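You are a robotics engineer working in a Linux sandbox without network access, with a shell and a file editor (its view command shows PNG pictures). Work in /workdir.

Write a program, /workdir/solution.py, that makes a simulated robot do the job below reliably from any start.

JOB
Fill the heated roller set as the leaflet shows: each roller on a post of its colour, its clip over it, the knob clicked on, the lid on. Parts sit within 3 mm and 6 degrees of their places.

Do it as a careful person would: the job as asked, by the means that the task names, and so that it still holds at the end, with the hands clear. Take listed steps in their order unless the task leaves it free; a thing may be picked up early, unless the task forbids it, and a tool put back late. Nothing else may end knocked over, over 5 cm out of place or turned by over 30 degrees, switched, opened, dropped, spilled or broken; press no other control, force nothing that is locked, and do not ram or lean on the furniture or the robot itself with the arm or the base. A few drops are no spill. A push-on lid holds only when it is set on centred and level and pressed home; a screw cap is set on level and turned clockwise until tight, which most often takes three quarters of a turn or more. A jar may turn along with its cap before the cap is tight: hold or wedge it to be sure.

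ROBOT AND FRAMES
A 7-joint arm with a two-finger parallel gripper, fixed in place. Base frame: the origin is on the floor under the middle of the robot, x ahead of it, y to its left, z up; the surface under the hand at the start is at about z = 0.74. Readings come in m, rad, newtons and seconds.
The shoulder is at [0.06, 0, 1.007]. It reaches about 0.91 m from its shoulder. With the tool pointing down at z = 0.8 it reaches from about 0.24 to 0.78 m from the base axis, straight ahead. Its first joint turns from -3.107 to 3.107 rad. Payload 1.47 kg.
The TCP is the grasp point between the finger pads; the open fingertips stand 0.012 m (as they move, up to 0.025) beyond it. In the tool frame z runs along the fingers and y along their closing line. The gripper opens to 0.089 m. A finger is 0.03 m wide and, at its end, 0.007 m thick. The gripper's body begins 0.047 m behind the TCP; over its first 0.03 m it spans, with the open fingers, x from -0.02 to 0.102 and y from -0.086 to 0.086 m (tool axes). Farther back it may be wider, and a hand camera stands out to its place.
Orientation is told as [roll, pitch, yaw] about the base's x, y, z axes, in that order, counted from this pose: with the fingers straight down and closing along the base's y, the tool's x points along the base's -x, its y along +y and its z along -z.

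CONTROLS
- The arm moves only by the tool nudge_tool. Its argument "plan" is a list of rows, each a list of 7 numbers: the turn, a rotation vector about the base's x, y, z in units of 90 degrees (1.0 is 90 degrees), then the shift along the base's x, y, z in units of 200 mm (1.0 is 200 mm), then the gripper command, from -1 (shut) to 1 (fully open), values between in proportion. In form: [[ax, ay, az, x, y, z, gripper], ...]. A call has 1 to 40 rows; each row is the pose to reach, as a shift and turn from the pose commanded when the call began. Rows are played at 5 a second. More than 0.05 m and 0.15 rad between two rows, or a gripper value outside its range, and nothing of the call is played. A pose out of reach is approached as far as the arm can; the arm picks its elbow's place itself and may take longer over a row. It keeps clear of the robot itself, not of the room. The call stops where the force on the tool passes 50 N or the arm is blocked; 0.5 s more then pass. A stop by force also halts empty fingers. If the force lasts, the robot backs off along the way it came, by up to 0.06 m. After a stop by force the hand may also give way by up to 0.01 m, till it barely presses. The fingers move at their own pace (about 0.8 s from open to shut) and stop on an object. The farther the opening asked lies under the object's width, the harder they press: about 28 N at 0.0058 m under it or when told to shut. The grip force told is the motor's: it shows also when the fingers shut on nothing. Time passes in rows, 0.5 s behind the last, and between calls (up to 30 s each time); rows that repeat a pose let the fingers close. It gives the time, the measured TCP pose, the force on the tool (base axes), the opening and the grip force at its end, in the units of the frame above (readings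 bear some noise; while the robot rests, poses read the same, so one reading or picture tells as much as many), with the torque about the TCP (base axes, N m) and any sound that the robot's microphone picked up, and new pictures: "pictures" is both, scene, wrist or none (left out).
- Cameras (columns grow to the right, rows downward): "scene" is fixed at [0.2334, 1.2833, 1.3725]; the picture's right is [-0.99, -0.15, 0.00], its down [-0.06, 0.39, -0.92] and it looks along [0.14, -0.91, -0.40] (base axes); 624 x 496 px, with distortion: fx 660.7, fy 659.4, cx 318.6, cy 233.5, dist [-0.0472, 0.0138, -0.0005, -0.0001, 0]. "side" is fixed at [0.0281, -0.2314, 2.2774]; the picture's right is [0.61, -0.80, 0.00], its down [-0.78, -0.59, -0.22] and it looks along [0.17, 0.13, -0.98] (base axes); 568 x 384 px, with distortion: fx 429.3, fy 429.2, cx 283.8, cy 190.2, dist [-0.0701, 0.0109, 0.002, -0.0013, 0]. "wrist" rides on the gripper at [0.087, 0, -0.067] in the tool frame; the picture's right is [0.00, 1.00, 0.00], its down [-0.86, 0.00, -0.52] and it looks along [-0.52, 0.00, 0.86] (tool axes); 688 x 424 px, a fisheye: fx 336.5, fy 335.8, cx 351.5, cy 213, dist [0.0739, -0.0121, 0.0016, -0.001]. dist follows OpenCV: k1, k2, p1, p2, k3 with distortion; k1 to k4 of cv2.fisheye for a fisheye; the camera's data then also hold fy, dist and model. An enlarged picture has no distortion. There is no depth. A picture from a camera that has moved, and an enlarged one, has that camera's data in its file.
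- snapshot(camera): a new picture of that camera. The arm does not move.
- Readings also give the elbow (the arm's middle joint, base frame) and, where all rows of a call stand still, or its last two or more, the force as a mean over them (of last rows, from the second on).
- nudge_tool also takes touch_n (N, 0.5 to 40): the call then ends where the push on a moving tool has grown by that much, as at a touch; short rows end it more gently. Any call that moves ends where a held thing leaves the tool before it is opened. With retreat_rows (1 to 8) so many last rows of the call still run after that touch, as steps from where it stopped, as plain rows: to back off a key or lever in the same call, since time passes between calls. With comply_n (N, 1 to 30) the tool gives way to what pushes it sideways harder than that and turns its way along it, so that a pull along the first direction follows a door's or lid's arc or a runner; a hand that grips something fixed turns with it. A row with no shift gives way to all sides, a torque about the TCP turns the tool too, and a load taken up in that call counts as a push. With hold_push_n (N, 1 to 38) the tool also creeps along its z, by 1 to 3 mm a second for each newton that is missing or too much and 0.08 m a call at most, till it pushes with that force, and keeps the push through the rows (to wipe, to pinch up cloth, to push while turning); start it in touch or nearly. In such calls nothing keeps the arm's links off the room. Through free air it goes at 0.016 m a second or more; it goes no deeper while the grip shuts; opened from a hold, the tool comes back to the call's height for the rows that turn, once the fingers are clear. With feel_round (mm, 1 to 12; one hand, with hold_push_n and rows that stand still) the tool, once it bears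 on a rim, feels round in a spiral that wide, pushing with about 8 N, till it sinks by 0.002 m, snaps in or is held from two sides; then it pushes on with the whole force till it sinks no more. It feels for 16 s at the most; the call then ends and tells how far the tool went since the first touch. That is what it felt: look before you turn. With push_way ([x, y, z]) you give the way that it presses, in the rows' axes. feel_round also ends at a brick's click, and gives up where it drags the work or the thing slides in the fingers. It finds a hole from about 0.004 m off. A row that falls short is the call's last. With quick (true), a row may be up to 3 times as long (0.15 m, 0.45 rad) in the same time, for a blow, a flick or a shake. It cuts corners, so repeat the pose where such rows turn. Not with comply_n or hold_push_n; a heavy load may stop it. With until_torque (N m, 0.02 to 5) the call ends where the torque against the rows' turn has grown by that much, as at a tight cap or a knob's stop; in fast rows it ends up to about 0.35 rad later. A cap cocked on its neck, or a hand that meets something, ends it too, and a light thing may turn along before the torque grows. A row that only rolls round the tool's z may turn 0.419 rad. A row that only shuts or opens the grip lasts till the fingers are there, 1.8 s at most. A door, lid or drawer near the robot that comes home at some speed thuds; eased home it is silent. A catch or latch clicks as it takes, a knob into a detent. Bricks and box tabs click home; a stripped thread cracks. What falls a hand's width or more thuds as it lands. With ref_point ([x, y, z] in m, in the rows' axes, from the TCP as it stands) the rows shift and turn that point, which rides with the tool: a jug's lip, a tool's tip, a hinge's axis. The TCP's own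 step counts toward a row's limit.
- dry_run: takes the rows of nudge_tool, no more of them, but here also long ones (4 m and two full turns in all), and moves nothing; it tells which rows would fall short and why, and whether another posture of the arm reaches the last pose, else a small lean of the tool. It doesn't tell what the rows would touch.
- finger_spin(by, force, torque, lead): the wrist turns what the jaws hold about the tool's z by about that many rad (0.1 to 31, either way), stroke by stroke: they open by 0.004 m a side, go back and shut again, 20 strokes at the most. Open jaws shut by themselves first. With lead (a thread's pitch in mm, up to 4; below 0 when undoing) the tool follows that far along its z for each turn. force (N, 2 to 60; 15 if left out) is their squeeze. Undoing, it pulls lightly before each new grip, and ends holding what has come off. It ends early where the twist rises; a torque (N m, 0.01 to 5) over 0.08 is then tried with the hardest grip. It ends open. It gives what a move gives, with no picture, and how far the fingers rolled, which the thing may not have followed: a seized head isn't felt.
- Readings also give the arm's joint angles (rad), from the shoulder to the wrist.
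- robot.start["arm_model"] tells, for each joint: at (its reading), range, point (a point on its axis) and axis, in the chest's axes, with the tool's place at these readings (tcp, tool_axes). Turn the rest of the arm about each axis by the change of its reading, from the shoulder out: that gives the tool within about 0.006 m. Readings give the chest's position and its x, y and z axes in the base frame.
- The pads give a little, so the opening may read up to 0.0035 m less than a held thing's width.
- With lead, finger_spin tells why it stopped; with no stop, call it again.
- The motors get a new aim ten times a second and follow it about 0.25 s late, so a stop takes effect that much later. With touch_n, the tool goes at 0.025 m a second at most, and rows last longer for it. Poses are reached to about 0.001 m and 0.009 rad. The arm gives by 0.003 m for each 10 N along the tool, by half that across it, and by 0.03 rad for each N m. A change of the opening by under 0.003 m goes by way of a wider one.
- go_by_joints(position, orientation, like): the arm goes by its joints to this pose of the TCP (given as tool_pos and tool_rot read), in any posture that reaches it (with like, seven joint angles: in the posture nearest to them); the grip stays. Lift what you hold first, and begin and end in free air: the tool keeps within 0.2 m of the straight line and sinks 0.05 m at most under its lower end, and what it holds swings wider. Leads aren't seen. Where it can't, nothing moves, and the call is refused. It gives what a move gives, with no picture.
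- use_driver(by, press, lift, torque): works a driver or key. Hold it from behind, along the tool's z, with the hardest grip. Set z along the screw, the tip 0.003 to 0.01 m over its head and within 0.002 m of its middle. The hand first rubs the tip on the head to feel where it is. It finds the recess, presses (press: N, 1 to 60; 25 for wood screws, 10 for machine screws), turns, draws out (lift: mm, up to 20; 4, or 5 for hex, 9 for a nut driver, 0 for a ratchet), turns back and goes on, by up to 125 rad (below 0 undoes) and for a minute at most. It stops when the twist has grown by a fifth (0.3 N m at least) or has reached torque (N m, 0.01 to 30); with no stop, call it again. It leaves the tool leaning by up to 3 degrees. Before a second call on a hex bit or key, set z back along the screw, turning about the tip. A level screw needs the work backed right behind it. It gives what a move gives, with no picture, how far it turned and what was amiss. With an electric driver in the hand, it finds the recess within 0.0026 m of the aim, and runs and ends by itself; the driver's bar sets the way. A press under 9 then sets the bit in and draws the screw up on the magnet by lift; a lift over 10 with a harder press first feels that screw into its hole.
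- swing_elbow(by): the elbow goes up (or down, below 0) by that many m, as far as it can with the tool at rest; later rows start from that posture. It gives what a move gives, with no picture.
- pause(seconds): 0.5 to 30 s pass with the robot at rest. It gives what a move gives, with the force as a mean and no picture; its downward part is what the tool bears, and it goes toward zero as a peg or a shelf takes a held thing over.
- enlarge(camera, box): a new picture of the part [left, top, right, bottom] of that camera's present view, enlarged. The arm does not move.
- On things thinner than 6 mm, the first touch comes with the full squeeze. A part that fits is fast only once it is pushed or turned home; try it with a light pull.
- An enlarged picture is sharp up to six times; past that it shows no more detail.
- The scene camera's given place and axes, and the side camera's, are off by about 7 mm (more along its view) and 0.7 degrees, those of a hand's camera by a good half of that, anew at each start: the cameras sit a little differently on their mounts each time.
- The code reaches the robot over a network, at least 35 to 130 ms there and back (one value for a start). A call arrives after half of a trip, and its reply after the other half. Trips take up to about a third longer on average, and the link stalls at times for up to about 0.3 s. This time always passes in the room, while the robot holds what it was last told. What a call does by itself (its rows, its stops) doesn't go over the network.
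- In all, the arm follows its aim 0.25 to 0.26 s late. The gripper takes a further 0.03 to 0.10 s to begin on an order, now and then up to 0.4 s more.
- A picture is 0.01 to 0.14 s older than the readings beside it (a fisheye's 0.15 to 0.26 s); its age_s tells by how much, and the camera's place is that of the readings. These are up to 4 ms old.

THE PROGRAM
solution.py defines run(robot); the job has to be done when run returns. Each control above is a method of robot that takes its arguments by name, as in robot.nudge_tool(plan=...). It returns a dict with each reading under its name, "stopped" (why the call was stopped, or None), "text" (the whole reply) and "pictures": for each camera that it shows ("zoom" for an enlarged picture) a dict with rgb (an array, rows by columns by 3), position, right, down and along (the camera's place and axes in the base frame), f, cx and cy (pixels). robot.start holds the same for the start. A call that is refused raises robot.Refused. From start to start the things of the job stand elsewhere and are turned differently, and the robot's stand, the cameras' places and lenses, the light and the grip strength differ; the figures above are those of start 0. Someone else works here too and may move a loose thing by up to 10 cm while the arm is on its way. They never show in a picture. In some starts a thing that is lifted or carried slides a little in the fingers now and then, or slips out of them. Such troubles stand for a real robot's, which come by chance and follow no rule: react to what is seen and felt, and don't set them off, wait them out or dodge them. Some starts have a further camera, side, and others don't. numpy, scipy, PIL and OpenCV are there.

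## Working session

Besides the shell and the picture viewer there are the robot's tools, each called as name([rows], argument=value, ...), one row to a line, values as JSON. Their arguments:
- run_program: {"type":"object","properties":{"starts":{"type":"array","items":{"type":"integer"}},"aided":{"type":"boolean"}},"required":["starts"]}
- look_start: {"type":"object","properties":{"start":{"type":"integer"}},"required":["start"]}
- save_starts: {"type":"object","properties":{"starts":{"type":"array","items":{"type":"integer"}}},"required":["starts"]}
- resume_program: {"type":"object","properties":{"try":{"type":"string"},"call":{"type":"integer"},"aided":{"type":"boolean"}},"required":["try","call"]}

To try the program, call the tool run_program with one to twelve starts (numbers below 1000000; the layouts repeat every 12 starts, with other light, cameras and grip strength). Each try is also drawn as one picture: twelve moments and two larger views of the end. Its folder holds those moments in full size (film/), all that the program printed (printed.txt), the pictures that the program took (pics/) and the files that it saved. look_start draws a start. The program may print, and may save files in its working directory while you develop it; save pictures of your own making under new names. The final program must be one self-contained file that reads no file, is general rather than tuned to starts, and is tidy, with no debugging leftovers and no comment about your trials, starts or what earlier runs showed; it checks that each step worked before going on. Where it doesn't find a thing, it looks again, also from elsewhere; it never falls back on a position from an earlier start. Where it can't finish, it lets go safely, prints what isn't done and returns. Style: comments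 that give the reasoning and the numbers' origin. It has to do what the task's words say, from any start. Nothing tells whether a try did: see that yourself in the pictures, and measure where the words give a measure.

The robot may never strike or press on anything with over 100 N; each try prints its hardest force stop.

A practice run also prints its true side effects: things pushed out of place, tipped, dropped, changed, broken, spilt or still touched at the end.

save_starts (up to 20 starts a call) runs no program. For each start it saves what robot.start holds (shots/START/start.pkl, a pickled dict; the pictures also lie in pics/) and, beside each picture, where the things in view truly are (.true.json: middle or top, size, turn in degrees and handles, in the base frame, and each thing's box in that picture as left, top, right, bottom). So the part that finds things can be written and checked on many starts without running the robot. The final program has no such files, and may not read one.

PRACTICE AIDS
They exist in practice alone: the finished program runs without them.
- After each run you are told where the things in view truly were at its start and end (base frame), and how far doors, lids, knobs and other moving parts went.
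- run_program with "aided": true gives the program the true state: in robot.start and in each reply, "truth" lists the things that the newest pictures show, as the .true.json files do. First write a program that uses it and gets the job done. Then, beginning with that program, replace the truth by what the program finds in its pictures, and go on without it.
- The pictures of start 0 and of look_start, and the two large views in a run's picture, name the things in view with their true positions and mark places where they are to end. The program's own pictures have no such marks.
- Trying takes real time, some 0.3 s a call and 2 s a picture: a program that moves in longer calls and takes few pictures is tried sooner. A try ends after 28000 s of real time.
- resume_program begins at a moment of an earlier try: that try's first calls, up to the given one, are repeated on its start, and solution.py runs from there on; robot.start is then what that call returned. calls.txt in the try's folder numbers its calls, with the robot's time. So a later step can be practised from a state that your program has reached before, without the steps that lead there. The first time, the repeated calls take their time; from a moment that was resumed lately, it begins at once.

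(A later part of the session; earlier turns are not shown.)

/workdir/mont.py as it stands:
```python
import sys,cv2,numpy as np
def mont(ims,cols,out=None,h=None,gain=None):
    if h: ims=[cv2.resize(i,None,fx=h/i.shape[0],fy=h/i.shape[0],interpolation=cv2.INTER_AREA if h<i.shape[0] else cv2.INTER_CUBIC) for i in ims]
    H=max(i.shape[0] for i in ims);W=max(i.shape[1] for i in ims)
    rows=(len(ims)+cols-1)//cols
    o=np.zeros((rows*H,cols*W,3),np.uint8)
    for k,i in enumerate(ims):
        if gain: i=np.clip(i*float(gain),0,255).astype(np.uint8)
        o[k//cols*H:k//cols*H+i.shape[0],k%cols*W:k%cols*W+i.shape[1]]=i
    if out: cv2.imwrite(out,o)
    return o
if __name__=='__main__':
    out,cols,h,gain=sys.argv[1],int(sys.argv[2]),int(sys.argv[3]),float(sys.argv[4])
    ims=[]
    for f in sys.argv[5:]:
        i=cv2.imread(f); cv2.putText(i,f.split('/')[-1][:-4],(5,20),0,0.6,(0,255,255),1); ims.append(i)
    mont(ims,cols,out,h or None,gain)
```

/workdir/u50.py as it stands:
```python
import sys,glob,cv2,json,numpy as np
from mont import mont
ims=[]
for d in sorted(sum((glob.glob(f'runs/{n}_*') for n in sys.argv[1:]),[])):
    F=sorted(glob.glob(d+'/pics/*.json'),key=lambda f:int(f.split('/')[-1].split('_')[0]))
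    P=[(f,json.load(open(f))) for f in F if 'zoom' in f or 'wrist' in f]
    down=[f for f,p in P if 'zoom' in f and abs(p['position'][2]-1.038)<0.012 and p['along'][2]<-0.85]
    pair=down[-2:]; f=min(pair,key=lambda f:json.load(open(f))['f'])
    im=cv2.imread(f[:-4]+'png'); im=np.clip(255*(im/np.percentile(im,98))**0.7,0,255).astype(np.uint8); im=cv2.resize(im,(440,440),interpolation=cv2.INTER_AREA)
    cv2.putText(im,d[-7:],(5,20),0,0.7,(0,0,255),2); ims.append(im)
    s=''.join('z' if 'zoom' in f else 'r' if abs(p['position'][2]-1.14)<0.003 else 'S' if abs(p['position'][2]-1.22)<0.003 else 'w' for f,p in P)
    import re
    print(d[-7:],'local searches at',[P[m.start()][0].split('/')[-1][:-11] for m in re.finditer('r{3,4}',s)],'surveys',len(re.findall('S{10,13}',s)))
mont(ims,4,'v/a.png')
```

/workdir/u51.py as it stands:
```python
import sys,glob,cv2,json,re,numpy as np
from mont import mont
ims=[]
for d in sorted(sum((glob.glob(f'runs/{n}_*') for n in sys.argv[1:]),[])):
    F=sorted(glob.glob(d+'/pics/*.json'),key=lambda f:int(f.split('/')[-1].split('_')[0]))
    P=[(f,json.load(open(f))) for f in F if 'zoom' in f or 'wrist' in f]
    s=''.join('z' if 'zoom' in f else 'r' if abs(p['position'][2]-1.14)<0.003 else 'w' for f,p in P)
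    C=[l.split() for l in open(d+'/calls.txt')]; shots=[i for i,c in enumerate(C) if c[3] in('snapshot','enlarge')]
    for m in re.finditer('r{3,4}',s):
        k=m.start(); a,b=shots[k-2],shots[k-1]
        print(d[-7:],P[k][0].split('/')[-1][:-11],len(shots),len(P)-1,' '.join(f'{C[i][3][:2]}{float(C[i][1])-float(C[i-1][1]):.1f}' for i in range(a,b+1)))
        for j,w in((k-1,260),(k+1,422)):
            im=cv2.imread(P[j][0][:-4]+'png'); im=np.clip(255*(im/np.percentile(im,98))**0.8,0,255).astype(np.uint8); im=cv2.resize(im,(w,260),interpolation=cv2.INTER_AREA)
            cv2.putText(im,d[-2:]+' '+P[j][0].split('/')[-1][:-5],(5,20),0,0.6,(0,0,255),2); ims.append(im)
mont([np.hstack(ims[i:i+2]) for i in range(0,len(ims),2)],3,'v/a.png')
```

run_program(starts=[90,91,92,93,94,95])

```text
start 90: the program ran to its end; ended at 1031 s after 671 calls; force stops 0; side effects: none; picture: runs/046_start90/film.png
truly, at the start (base frame, m): roller heater middle [0.528, 0.394, 0.79], turned -46.0 degrees; small heated roller middle [0.456, 0.505, 0.77], turned -98.0 degrees; small roller clip middle [0.827, 0.023, 0.776], turned 26.0 degrees; small heated roller middle [0.261, 0.397, 0.779], turned 30.0 degrees; small roller clip middle [0.465, 0.166, 0.768], turned 102.0 degrees; small heated roller middle [0.464, 0.774, 0.771], turned 103.0 degrees; small roller clip middle [0.653, 0.279, 0.768], turned -130.0 degrees; medium heated roller middle [0.44, 0.239, 0.771], turned -122.0 degrees; medium roller clip middle [0.656, -0.011, 0.776], turned 80.0 degrees; medium heated roller middle [0.346, 0.568, 0.779], turned -168.0 degrees; medium roller clip middle [0.598, 0.199, 0.755], turned -40.0 degrees; medium heated roller middle [0.223, 0.806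, 0.771], turned -33.0 degrees; medium roller clip middle [0.71, -0.131, 0.755], turned 143.0 degrees; large heated roller middle [0.318, 0.275, 0.771], turned 18.0 degrees; large roller clip middle [0.154, 0.503, 0.776], turned -115.0 degrees; large heated roller middle [0.153, 0.705, 0.771], turned 132.0 degrees
truly, at the end (base frame, m): roller heater middle [0.528, 0.394, 0.79], turned -46.0 degrees; small heated roller middle [0.466, 0.417, 0.819], turned -31.0 degrees; small roller clip middle [0.467, 0.418, 0.816], turned -45.0 degrees; small heated roller middle [0.507, 0.375, 0.819], turned 29.0 degrees; small roller clip middle [0.552, 0.333, 0.816], turned -47.0 degrees; small heated roller middle [0.55, 0.332, 0.819], turned 86.0 degrees; small roller clip middle [0.508, 0.376, 0.816], turned -46.0 degrees; medium heated roller middle [0.497, 0.449, 0.819], turned -68.0 degrees; medium roller clip middle [0.541, 0.408, 0.816], turned -46.0 degrees; medium heated roller middle [0.539, 0.406, 0.819], turned -172.0 degrees; medium roller clip middle [0.5, 0.451, 0.816], turned 134.0 degrees; medium heated roller middle [0.581, 0.363, 0.819], turned -53.0 degrees; medium roller clip middle [0.585, 0.367, 0.816], turned 135.0 degrees; large heated roller middle [0.534, 0.484, 0.819], turned 96.0 degrees; large roller clip middle [0.537, 0.486, 0.816], turned -46.0 degrees; large heated roller middle [0.576, 0.441, 0.819], turned 75.0 degrees
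All done.

start 91: the program ran to its end; ended at 1157 s after 721 calls; force stops 0; side effects: none; picture: runs/046_start91/film.png
truly, at the start (base frame, m): roller heater middle [0.363, 0.266, 0.79], turned -141.0 degrees; small heated roller middle [0.001, 0.662, 0.771], turned 146.0 degrees; small roller clip middle [0.616, 0.032, 0.776], turned 127.0 degrees; small heated roller middle [0.03, 0.518, 0.779], turned -178.0 degrees; small roller clip middle [0.64, -0.143, 0.768], turned -9.0 degrees; small heated roller middle [0.056, 0.411, 0.771], turned 82.0 degrees; small roller clip middle [0.494, 0.371, 0.768], turned -55.0 degrees; medium heated roller middle [0.339, 0.675, 0.771], turned 79.0 degrees; medium roller clip middle [0.566, -0.077, 0.776], turned -97.0 degrees; medium heated roller middle [-0.077, 0.584, 0.771], turned -35.0 degrees; medium roller clip middle [0.475, -0.028, 0.768], turned -118.0 degrees; medium heated roller middle [0.123, 0.47, 0.779], turned -36.0 degrees; medium roller clip middle [0.595, 0.326, 0.755], turned -56.0 degrees; large heated roller middle [0.398, 0.478, 0.771], turned 124.0 degrees; large roller clip middle [0.247, 0.783, 0.768], turned 114.0 degrees; large heated roller middle [0.165, 0.311, 0.771], turned 155.0 degrees
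truly, at the end (base frame, m): roller heater middle [0.363, 0.264, 0.79], turned -140.0 degrees; small heated roller middle [0.391, 0.324, 0.819], turned 134.0 degrees; small roller clip middle [0.347, 0.284, 0.816], turned -140.0 degrees; small heated roller middle [0.299, 0.246, 0.819], turned 134.0 degrees; small roller clip middle [0.302, 0.244, 0.816], turned -140.0 degrees; small heated roller middle [0.345, 0.285, 0.819], turned 58.0 degrees; small roller clip middle [0.393, 0.323, 0.816], turned -140.0 degrees; medium heated roller middle [0.328, 0.212, 0.819], turned -2.0 degrees; medium roller clip middle [0.331, 0.209, 0.816], turned -140.0 degrees; medium heated roller middle [0.419, 0.289, 0.819], turned -88.0 degrees; medium roller clip middle [0.377, 0.249, 0.816], turned -140.0 degrees; medium heated roller middle [0.374, 0.251, 0.819], turned -99.0 degrees; medium roller clip middle [0.422, 0.287, 0.816], turned 40.0 degrees; large heated roller middle [0.453, 0.251, 0.819], turned 88.0 degrees; large roller clip middle [0.456, 0.248, 0.816], turned -139.0 degrees; large heated roller middle [0.361, 0.172, 0.819], turned 167.0 degrees
All done.

start 92: the program ran to its end; ended at 953 s after 609 calls; force stops 0; side effects: none; picture: runs/046_start92/film.png
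truly, at the start (base frame, m): roller heater middle [0.451, 0.359, 0.79], turned 59.0 degrees; small heated roller middle [0.153, 0.46, 0.779], turned 49.0 degrees; small roller clip middle [0.517, 0.119, 0.776], turned 113.0 degrees; small heated roller middle [0.184, 0.529, 0.779], turned 21.0 degrees; small roller clip middle [0.74, -0.052, 0.768], turned -151.0 degrees; small heated roller middle [0.166, 0.65, 0.779], turned -141.0 degrees; small roller clip middle [0.38, 0.206, 0.768], turned -162.0 degrees; medium heated roller middle [0.127, 0.745, 0.771], turned 130.0 degrees; medium roller clip middle [0.305, 0.264, 0.768], turned -179.0 degrees; medium heated roller middle [0.241, 0.603, 0.779], turned 139.0 degrees; medium roller clip middle [0.459, 0.062, 0.768], turned -118.0 degrees; medium heated roller middle [0.121, 0.494, 0.779], turned -133.0 degrees; medium roller clip middle [0.575, 0.005, 0.776], turned -149.0 degrees; large heated roller middle [0.055, 0.738, 0.771], turned -128.0 degrees; large roller clip middle [0.432, 0.53, 0.757], turned -127.0 degrees; large heated roller middle [0.023, 0.674, 0.771], turned -103.0 degrees
truly, at the end (base frame, m): roller heater middle [0.45, 0.358, 0.79], turned 59.0 degrees; small heated roller middle [0.506, 0.395, 0.819], turned -3.0 degrees; small roller clip middle [0.472, 0.346, 0.816], turned 60.0 degrees; small heated roller middle [0.475, 0.344, 0.819], turned 11.0 degrees; small roller clip middle [0.504, 0.396, 0.816], turned 59.0 degrees; small heated roller middle [0.444, 0.293, 0.819], turned -178.0 degrees; small roller clip middle [0.442, 0.295, 0.816], turned 60.0 degrees; medium heated roller middle [0.405, 0.315, 0.819], turned 149.0 degrees; medium roller clip middle [0.434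, 0.37, 0.816], turned 59.0 degrees; medium heated roller middle [0.436, 0.367, 0.819], turned 120.0 degrees; medium roller clip middle [0.465, 0.42, 0.816], turned 59.0 degrees; medium heated roller middle [0.467, 0.419, 0.819], turned -170.0 degrees; medium roller clip middle [0.403, 0.316, 0.816], turned 60.0 degrees; large heated roller middle [0.362, 0.342, 0.819], turned -114.0 degrees; large roller clip middle [0.389, 0.394, 0.816], turned -121.0 degrees; large heated roller middle [0.423, 0.445, 0.819], turned -120.0 degrees
All done.

start 93: the program ran to its end; ended at 926 s after 578 calls; force stops 0; side effects: none; picture: runs/046_start93/film.png
truly, at the start (base frame, m): roller heater middle [0.414, -0.155, 0.79], turned -93.0 degrees; small heated roller middle [0.423, 0.265, 0.779], turned 79.0 degrees; small roller clip middle [0.474, -0.677, 0.768], turned 30.0 degrees; small heated roller middle [0.263, 0.05, 0.771], turned 103.0 degrees; small roller clip middle [0.382, -0.437, 0.776], turned 108.0 degrees; small heated roller middle [0.33, -0.012, 0.771], turned -75.0 degrees; small roller clip middle [0.3, -0.653, 0.768], turned -50.0 degrees; medium heated roller middle [0.606, -0.12, 0.771], turned -99.0 degrees; medium roller clip middle [0.481, -0.346, 0.776], turned -125.0 degrees; medium heated roller middle [0.449, 0.347, 0.771], turned 27.0 degrees; medium roller clip middle [0.456, -0.507, 0.776], turned -11.0 degrees; medium heated roller middle [0.724, 0.199, 0.771], turned 144.0 degrees; medium roller clip middle [0.44, -0.433, 0.776], turned 54.0 degrees; large heated roller middle [0.425, 0.072, 0.779], turned 91.0 degrees; large roller clip middle [0.275, 0.207, 0.757], turned 0.0 degrees; large heated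 roller middle [0.486, 0.283, 0.779], turned 8.0 degrees
truly, at the end (base frame, m): roller heater middle [0.414, -0.155, 0.79], turned -93.0 degrees; small heated roller middle [0.388, -0.093, 0.819], turned 74.0 degrees; small roller clip middle [0.39, -0.094, 0.816], turned -92.0 degrees; small heated roller middle [0.383, -0.214, 0.819], turned -29.0 degrees; small roller clip middle [0.387, -0.154, 0.816], turned -93.0 degrees; small heated roller middle [0.385, -0.154, 0.819], turned -93.0 degrees; small roller clip middle [0.386, -0.214, 0.816], turned -92.0 degrees; medium heated roller middle [0.43, -0.155, 0.819], turned -110.0 degrees; medium roller clip middle [0.433, -0.155, 0.816], turned -94.0 degrees; medium heated roller middle [0.434, -0.096, 0.819], turned -78.0 degrees; medium roller clip middle [0.436, -0.097, 0.816], turned -93.0 degrees; medium heated roller middle [0.428, -0.216, 0.819], turned 137.0 degrees; medium roller clip middle [0.432, -0.216, 0.816], turned -92.0 degrees; large heated roller middle [0.482, -0.158, 0.819], turned -143.0 degrees; large roller clip middle [0.489, -0.099, 0.816], turned -93.0 degrees; large heated roller middle [0.479, -0.218, 0.819], turned -45.0 degrees
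All done.

start 94: the program ran to its end; ended at 991 s after 638 calls; force stops 0; side effects: none; picture: runs/046_start94/film.png
truly, at the start (base frame, m): roller heater middle [0.487, -0.1, 0.79], turned -88.0 degrees; small heated roller middle [0.32, 0.307, 0.779], turned -120.0 degrees; small roller clip middle [0.398, -0.6, 0.768], turned -41.0 degrees; small heated roller middle [0.334, 0.403, 0.771], turned 74.0 degrees; small roller clip middle [0.406, -0.509, 0.776], turned 99.0 degrees; small heated roller middle [0.286, -0.004, 0.771], turned 70.0 degrees; small roller clip middle [0.437, -0.234, 0.752], turned -10.0 degrees; medium heated roller middle [0.436, 0.435, 0.771], turned 96.0 degrees; medium roller clip middle [0.493, -0.241, 0.768], turned -5.0 degrees; medium heated roller middle [0.419, 0.193, 0.779], turned 101.0 degrees; medium roller clip middle [0.339, -0.077, 0.768], turned 164.0 degrees; medium heated roller middle [0.262, 0.218, 0.771], turned -77.0 degrees; medium roller clip middle [0.418, -0.367, 0.776], turned 27.0 degrees; large heated roller middle [0.31, 0.088, 0.779], turned -41.0 degrees; large roller clip middle [0.578, 0.293, 0.776], turned 118.0 degrees; large heated roller middle [0.488, 0.221, 0.779], turned -174.0 degrees
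truly, at the end (base frame, m): roller heater middle [0.486, -0.1, 0.79], turned -88.0 degrees; small heated roller middle [0.458, -0.101, 0.819], turned 122.0 degrees; small roller clip middle [0.46, -0.101, 0.816], turned -88.0 degrees; small heated roller middle [0.457, -0.041, 0.819], turned -24.0 degrees; small roller clip middle [0.459, -0.042, 0.816], turned -88.0 degrees; small heated roller middle [0.46, -0.16, 0.819], turned -29.0 degrees; small roller clip middle [0.461, -0.16, 0.816], turned 92.0 degrees; medium heated roller middle [0.505, -0.159, 0.819], turned -9.0 degrees; medium roller clip middle [0.506, -0.101, 0.816], turned -88.0 degrees; medium heated roller middle [0.504, -0.1, 0.819], turned 13.0 degrees; medium roller clip middle [0.505, -0.04, 0.816], turned -88.0 degrees; medium heated roller middle [0.502, -0.04, 0.819], turned -178.0 degrees; medium roller clip middle [0.509, -0.16, 0.816], turned -88.0 degrees; large heated roller middle [0.556, -0.157, 0.819], turned 105.0 degrees; large roller clip middle [0.56, -0.158, 0.816], turned -88.0 degrees; large heated roller middle [0.555, -0.098, 0.819], turned 138.0 degrees
All done.

start 95: the program ran to its end; ended at 968 s after 649 calls; force stops 0; side effects: none; picture: runs/046_start95/film.png
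truly, at the start (base frame, m): roller heater middle [0.476, 0.266, 0.79], turned -46.0 degrees; small heated roller middle [0.359, 0.51, 0.779], turned 49.0 degrees; small roller clip middle [0.488, -0.052, 0.752], turned 125.0 degrees; small heated roller middle [0.308, 0.305, 0.771], turned -82.0 degrees; small roller clip middle [0.428, 0.106, 0.768], turned 24.0 degrees; small heated roller middle [0.144, 0.404, 0.779], turned 137.0 degrees; small roller clip middle [0.404, 0.038, 0.768], turned 129.0 degrees; medium heated roller middle [0.165, 0.291, 0.771], turned 64.0 degrees; medium roller clip middle [0.813, -0.086, 0.755], turned -144.0 degrees; medium heated roller middle [0.128, 0.613, 0.771], turned 19.0 degrees; medium roller clip middle [0.661, -0.015, 0.776], turned -143.0 degrees; medium heated roller middle [0.437, 0.56, 0.755], turned -47.0 degrees; medium roller clip middle [0.684, 0.254, 0.768], turned 62.0 degrees; large heated roller middle [0.026, 0.414, 0.771], turned 121.0 degrees; large roller clip middle [0.374, 0.445, 0.776], turned 146.0 degrees; large heated roller middle [0.317, 0.617, 0.779], turned -166.0 degrees
truly, at the end (base frame, m): roller heater middle [0.476, 0.266, 0.79], turned -46.0 degrees; small heated roller middle [0.414, 0.29, 0.819], turned 50.0 degrees; small roller clip middle [0.417, 0.291, 0.816], turned 134.0 degrees; small heated roller middle [0.456, 0.246, 0.819], turned -94.0 degrees; small roller clip middle [0.499, 0.206, 0.816], turned -46.0 degrees; small heated roller middle [0.497, 0.204, 0.819], turned 57.0 degrees; small roller clip middle [0.458, 0.248, 0.816], turned -46.0 degrees; medium heated roller middle [0.488, 0.278, 0.819], turned 34.0 degrees; medium roller clip middle [0.533,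 0.237, 0.816], turned 134.0 degrees; medium heated roller middle [0.446, 0.321, 0.819], turned -70.0 degrees; medium roller clip middle [0.449, 0.323, 0.816], turned -46.0 degrees; medium heated roller middle [0.53, 0.234, 0.819], turned -152.0 degrees; medium roller clip middle [0.49, 0.28, 0.816], turned -45.0 degrees; large heated roller middle [0.483, 0.357, 0.819], turned 111.0 degrees; large roller clip middle [0.569, 0.272, 0.816], turned -45.0 degrees; large heated roller middle [0.525, 0.313, 0.819], turned 119.0 degrees
All done.
```

```bash
cd /workdir; python u50.py 045 046 && cp v/a.png v/deck.png; python u51.py 045 046 && cp v/a.png v/ev.png; python - <<'E'
import glob,cv2,numpy as np
from mont import mont
ims=[]
for d in sorted(glob.glob('runs/04[56]_*')):
    im=cv2.imread(sorted(glob.glob(d+'/film/*.png'))[-1]); h,w=im.shape[:2]
    im=cv2.resize(im[h//5:h*9//10,w//8:w*7//8],(440,330),interpolation=cv2.INTER_AREA); im=np.clip(255*(im/np.percentile(im,99))**0.9,0,255).astype(np.uint8)
    cv2.putText(im,d[-7:],(5,20),0,0.7,(0,0,255),2); ims.append(im)
mont(ims,4,'v/end.png')
E
```

```text
start84 local searches at [] surveys 1
start85 local searches at ['348'] surveys 1
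start86 local searches at ['128'] surveys 1
start87 local searches at [] surveys 1
start88 local searches at [] surveys 1
start89 local searches at ['082', '151', '494'] surveys 1
start90 local searches at ['376'] surveys 2
start91 local searches at ['175', '223', '301', '322'] surveys 1
start92 local searches at [] surveys 2
start93 local searches at [] surveys 1
start94 local searches at ['081', '334'] surveys 1
start95 local searches at ['107'] surveys 1
start85 348 160 160 en0.1 nu1.7 nu1.3 go2.0 pa1.4 sn0.2
start86 128 152 152 en0.1 nu1.4 nu1.2 go2.0 pa1.4 sn0.1
start89 082 164 164 en0.1 nu1.2 nu1.2 go2.8 pa1.4 sn0.0
start89 151 164 164 en0.0 go3.5 nu2.2 pa1.4 nu0.8 nu3.8 pa1.3 sn0.1
start89 494 164 164 en0.1 nu2.4 nu1.1 nu1.9 nu1.2 nu1.3 go3.5 pa1.3 sn0.1
start90 376 169 169 en0.0 nu2.5 nu1.2 nu1.5 go2.7 nu1.4 nu1.4 go2.5 pa1.4 sn0.1
start91 175 179 179 en0.1 nu1.1 nu1.2 go2.3 pa1.4 sn0.2
start91 223 179 179 en0.1 nu2.5 nu1.8 nu1.7 go1.0 nu1.2 nu1.2 go1.5 pa1.4 sn0.2
start91 301 179 179 en0.1 nu2.5 nu1.7 nu2.5 nu1.5 nu1.2 go2.8 go2.7 pa1.4 sn0.1
start91 322 179 179 en0.1 nu2.3 nu1.7 nu1.2 go3.3 pa1.5 sn0.1
start94 081 159 159 en0.0 nu1.1 nu1.2 go3.0 pa1.4 sn0.1
start94 334 159 159 en0.1 nu2.3 nu1.2 nu1.7 go2.3 nu2.0 nu1.4 go2.3 pa1.4 sn0.1
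start95 107 158 158 en0.0 nu2.2 nu1.3 nu1.2 go1.8 pa1.4 sn0.0
```

View /workdir/v/deck.png

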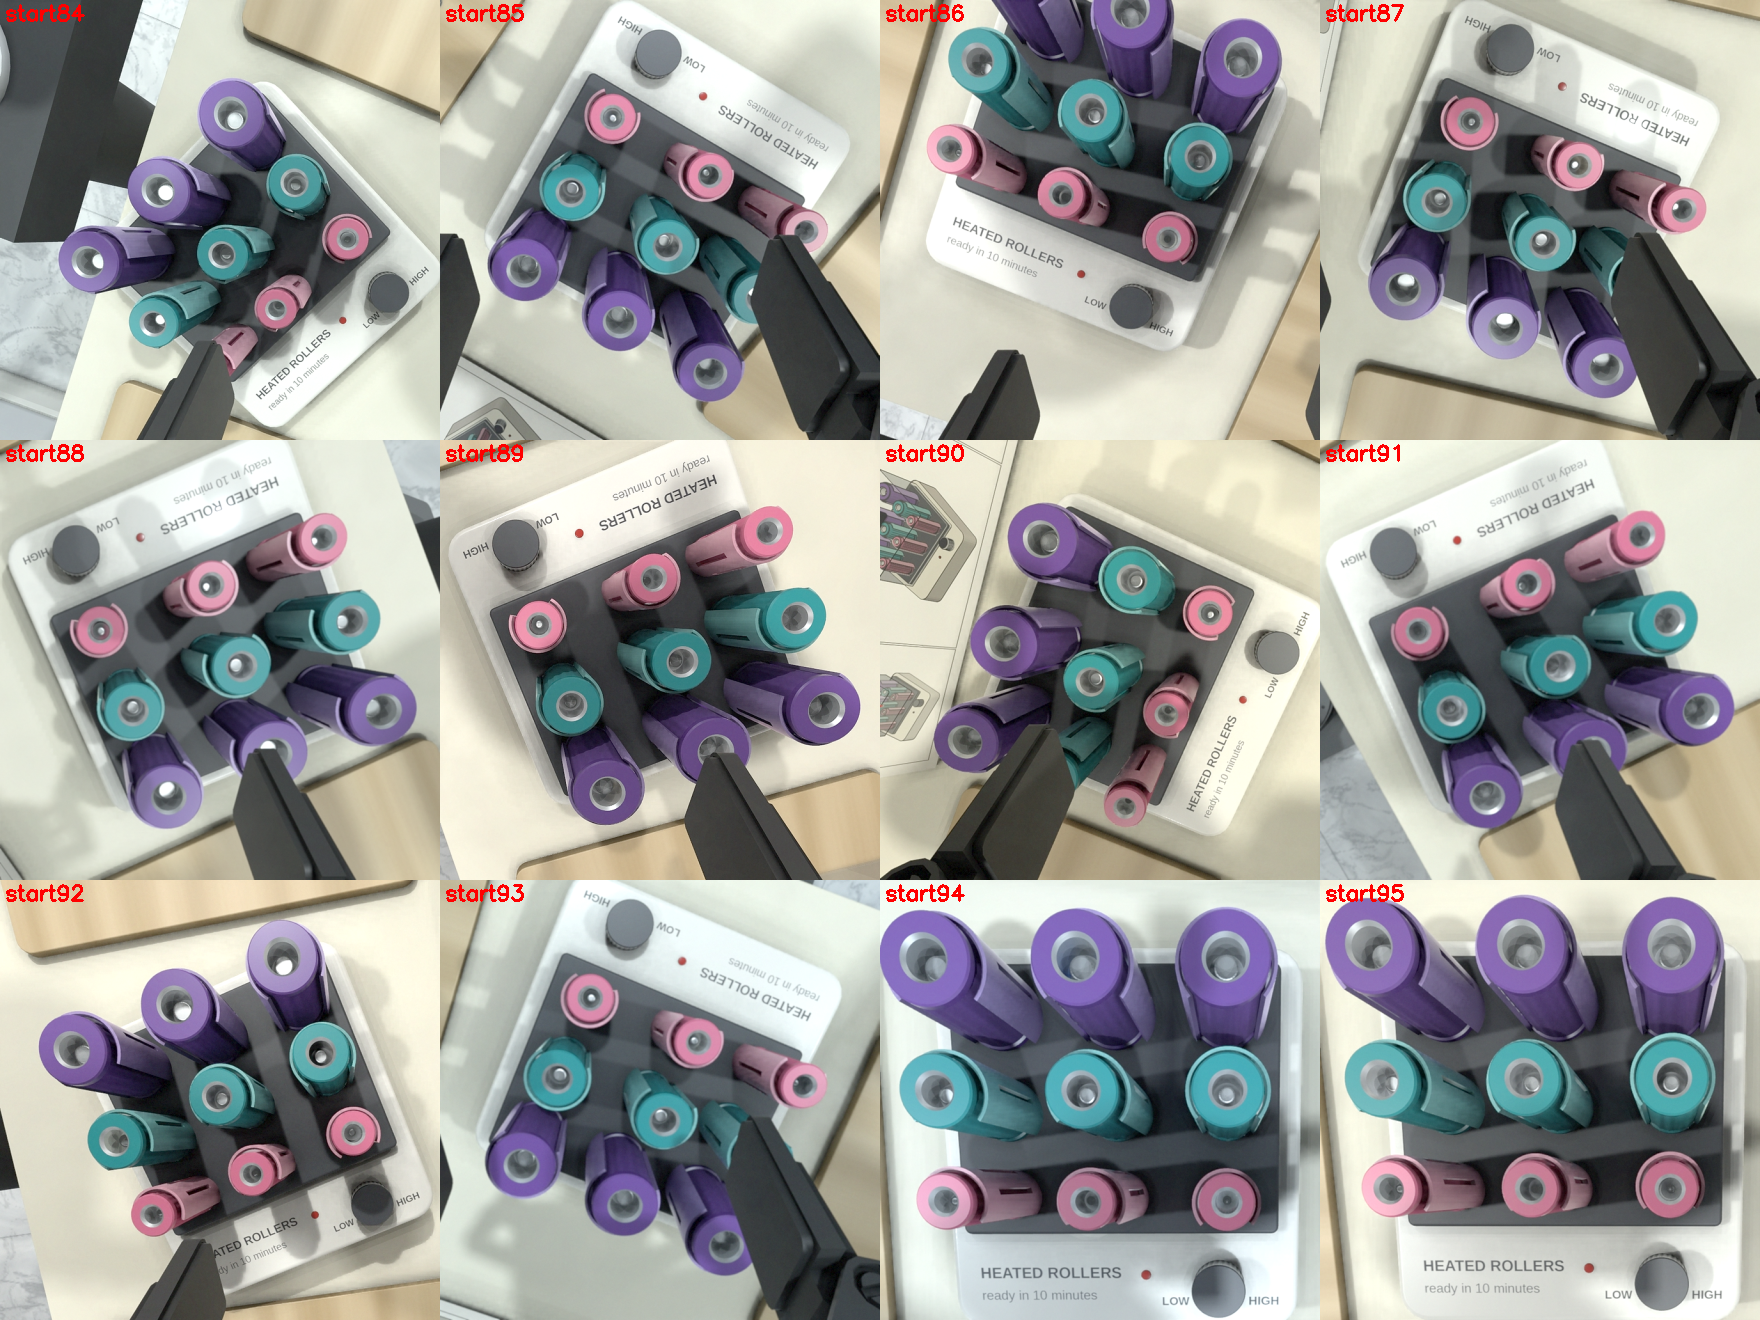

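View /workdir/v/end.png

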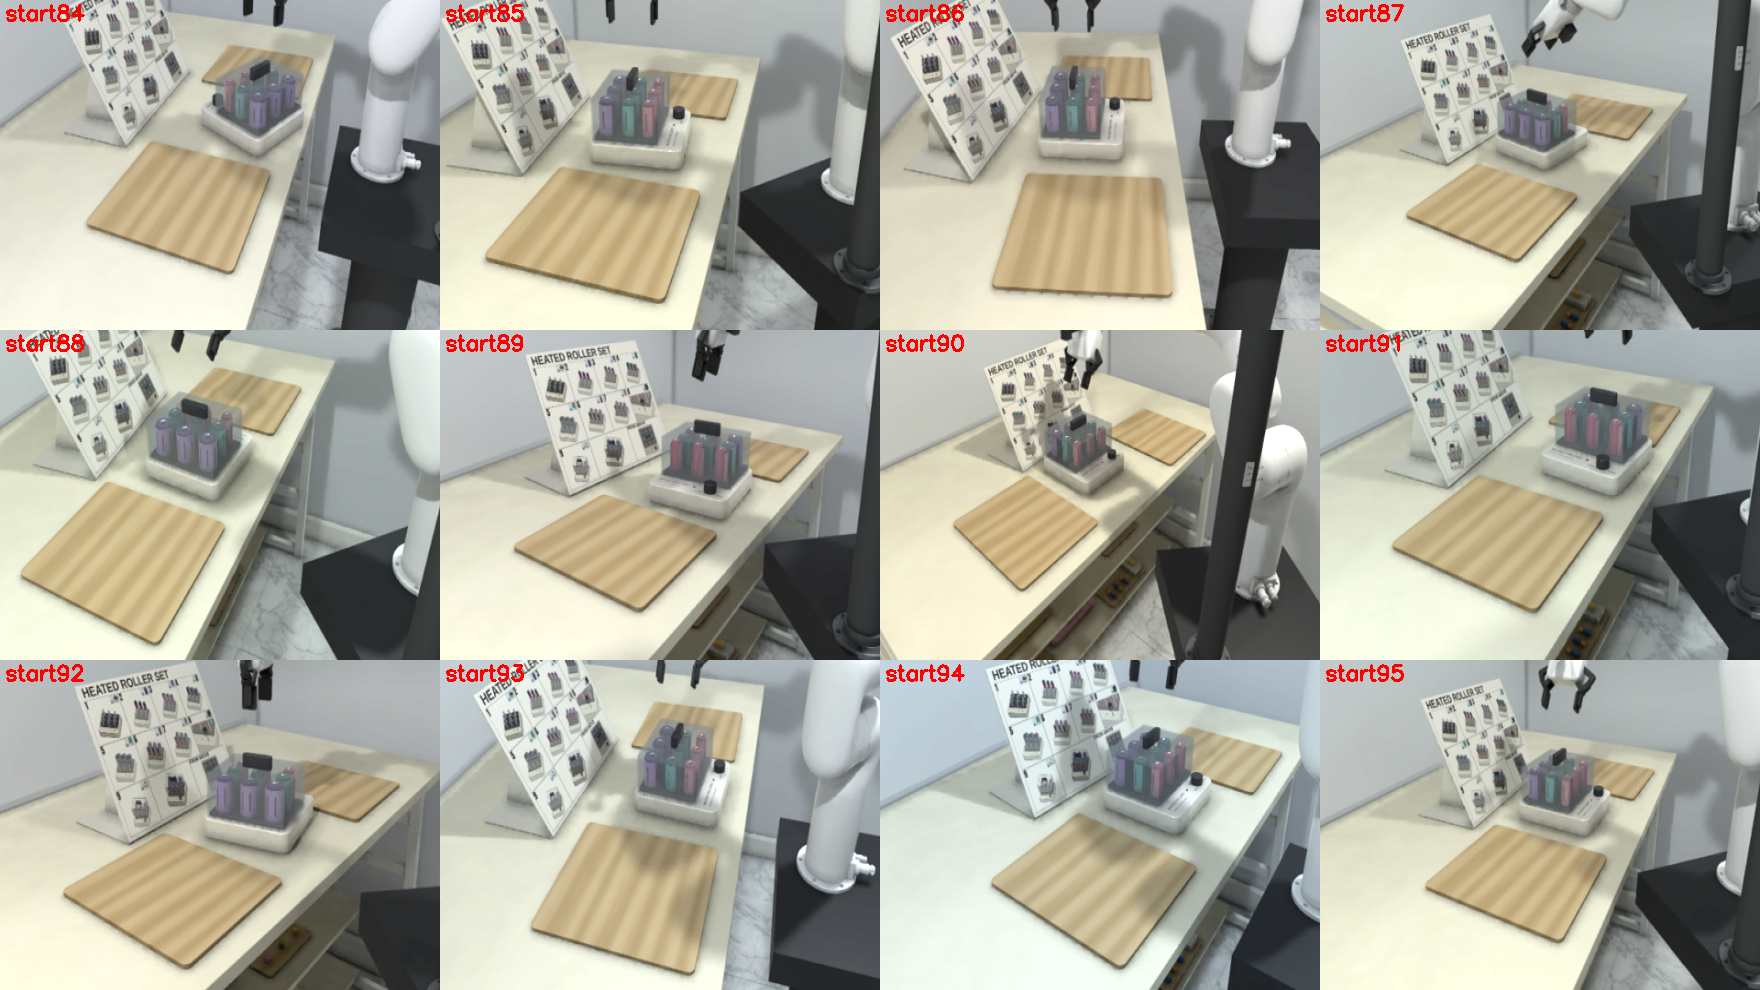

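View /workdir/v/ev.png

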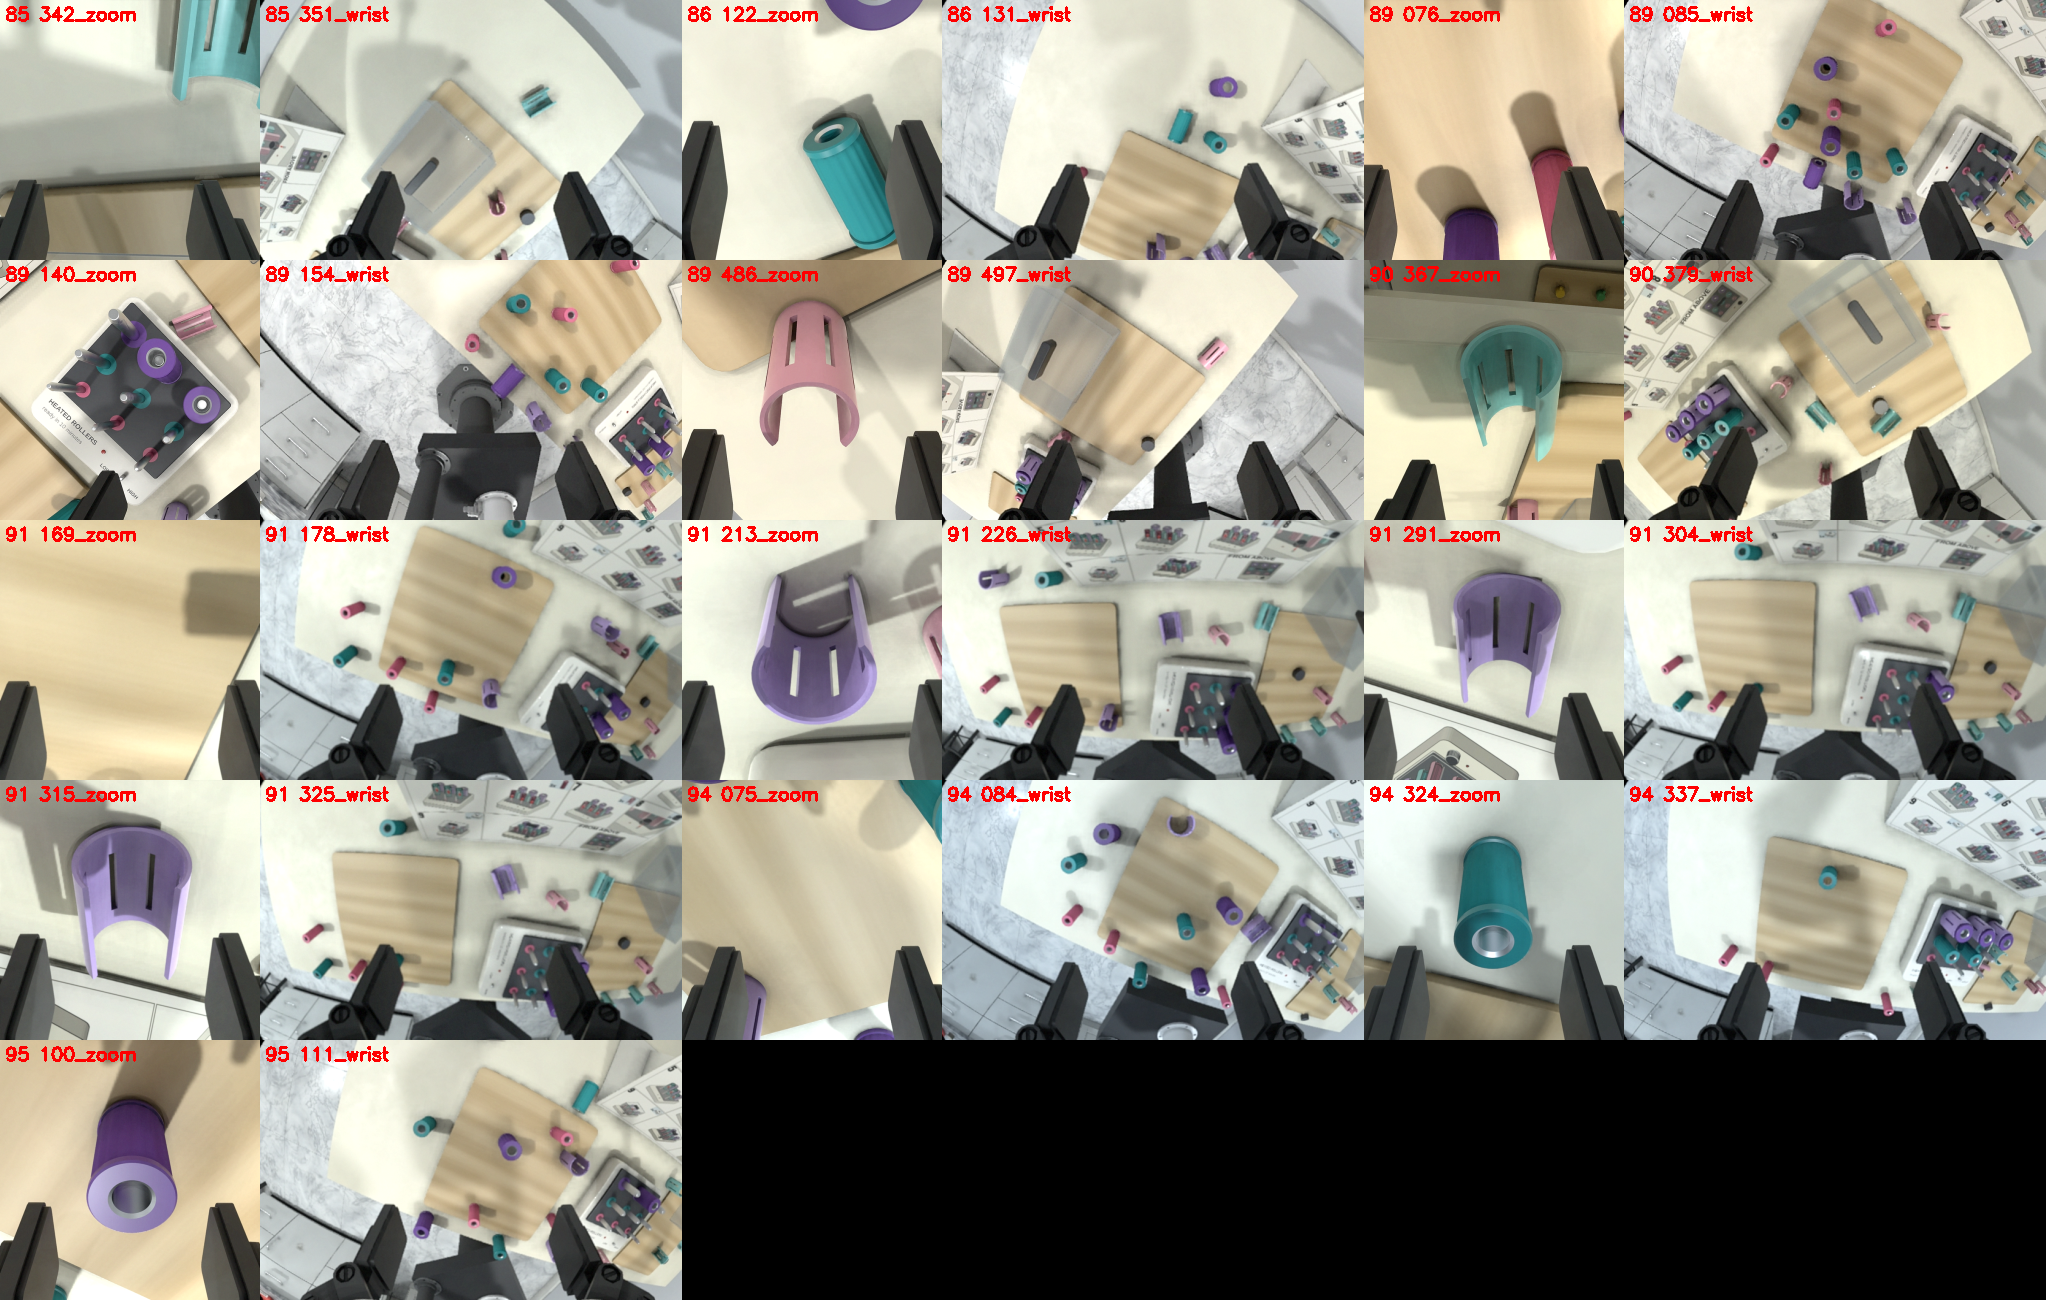

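```bash
cd /workdir && cmp solution.py runs/046_start95/solution.py && cmp solution.py final_v2.py && echo "solution.py is the tested file"
```

```text
solution.py is the tested file
```

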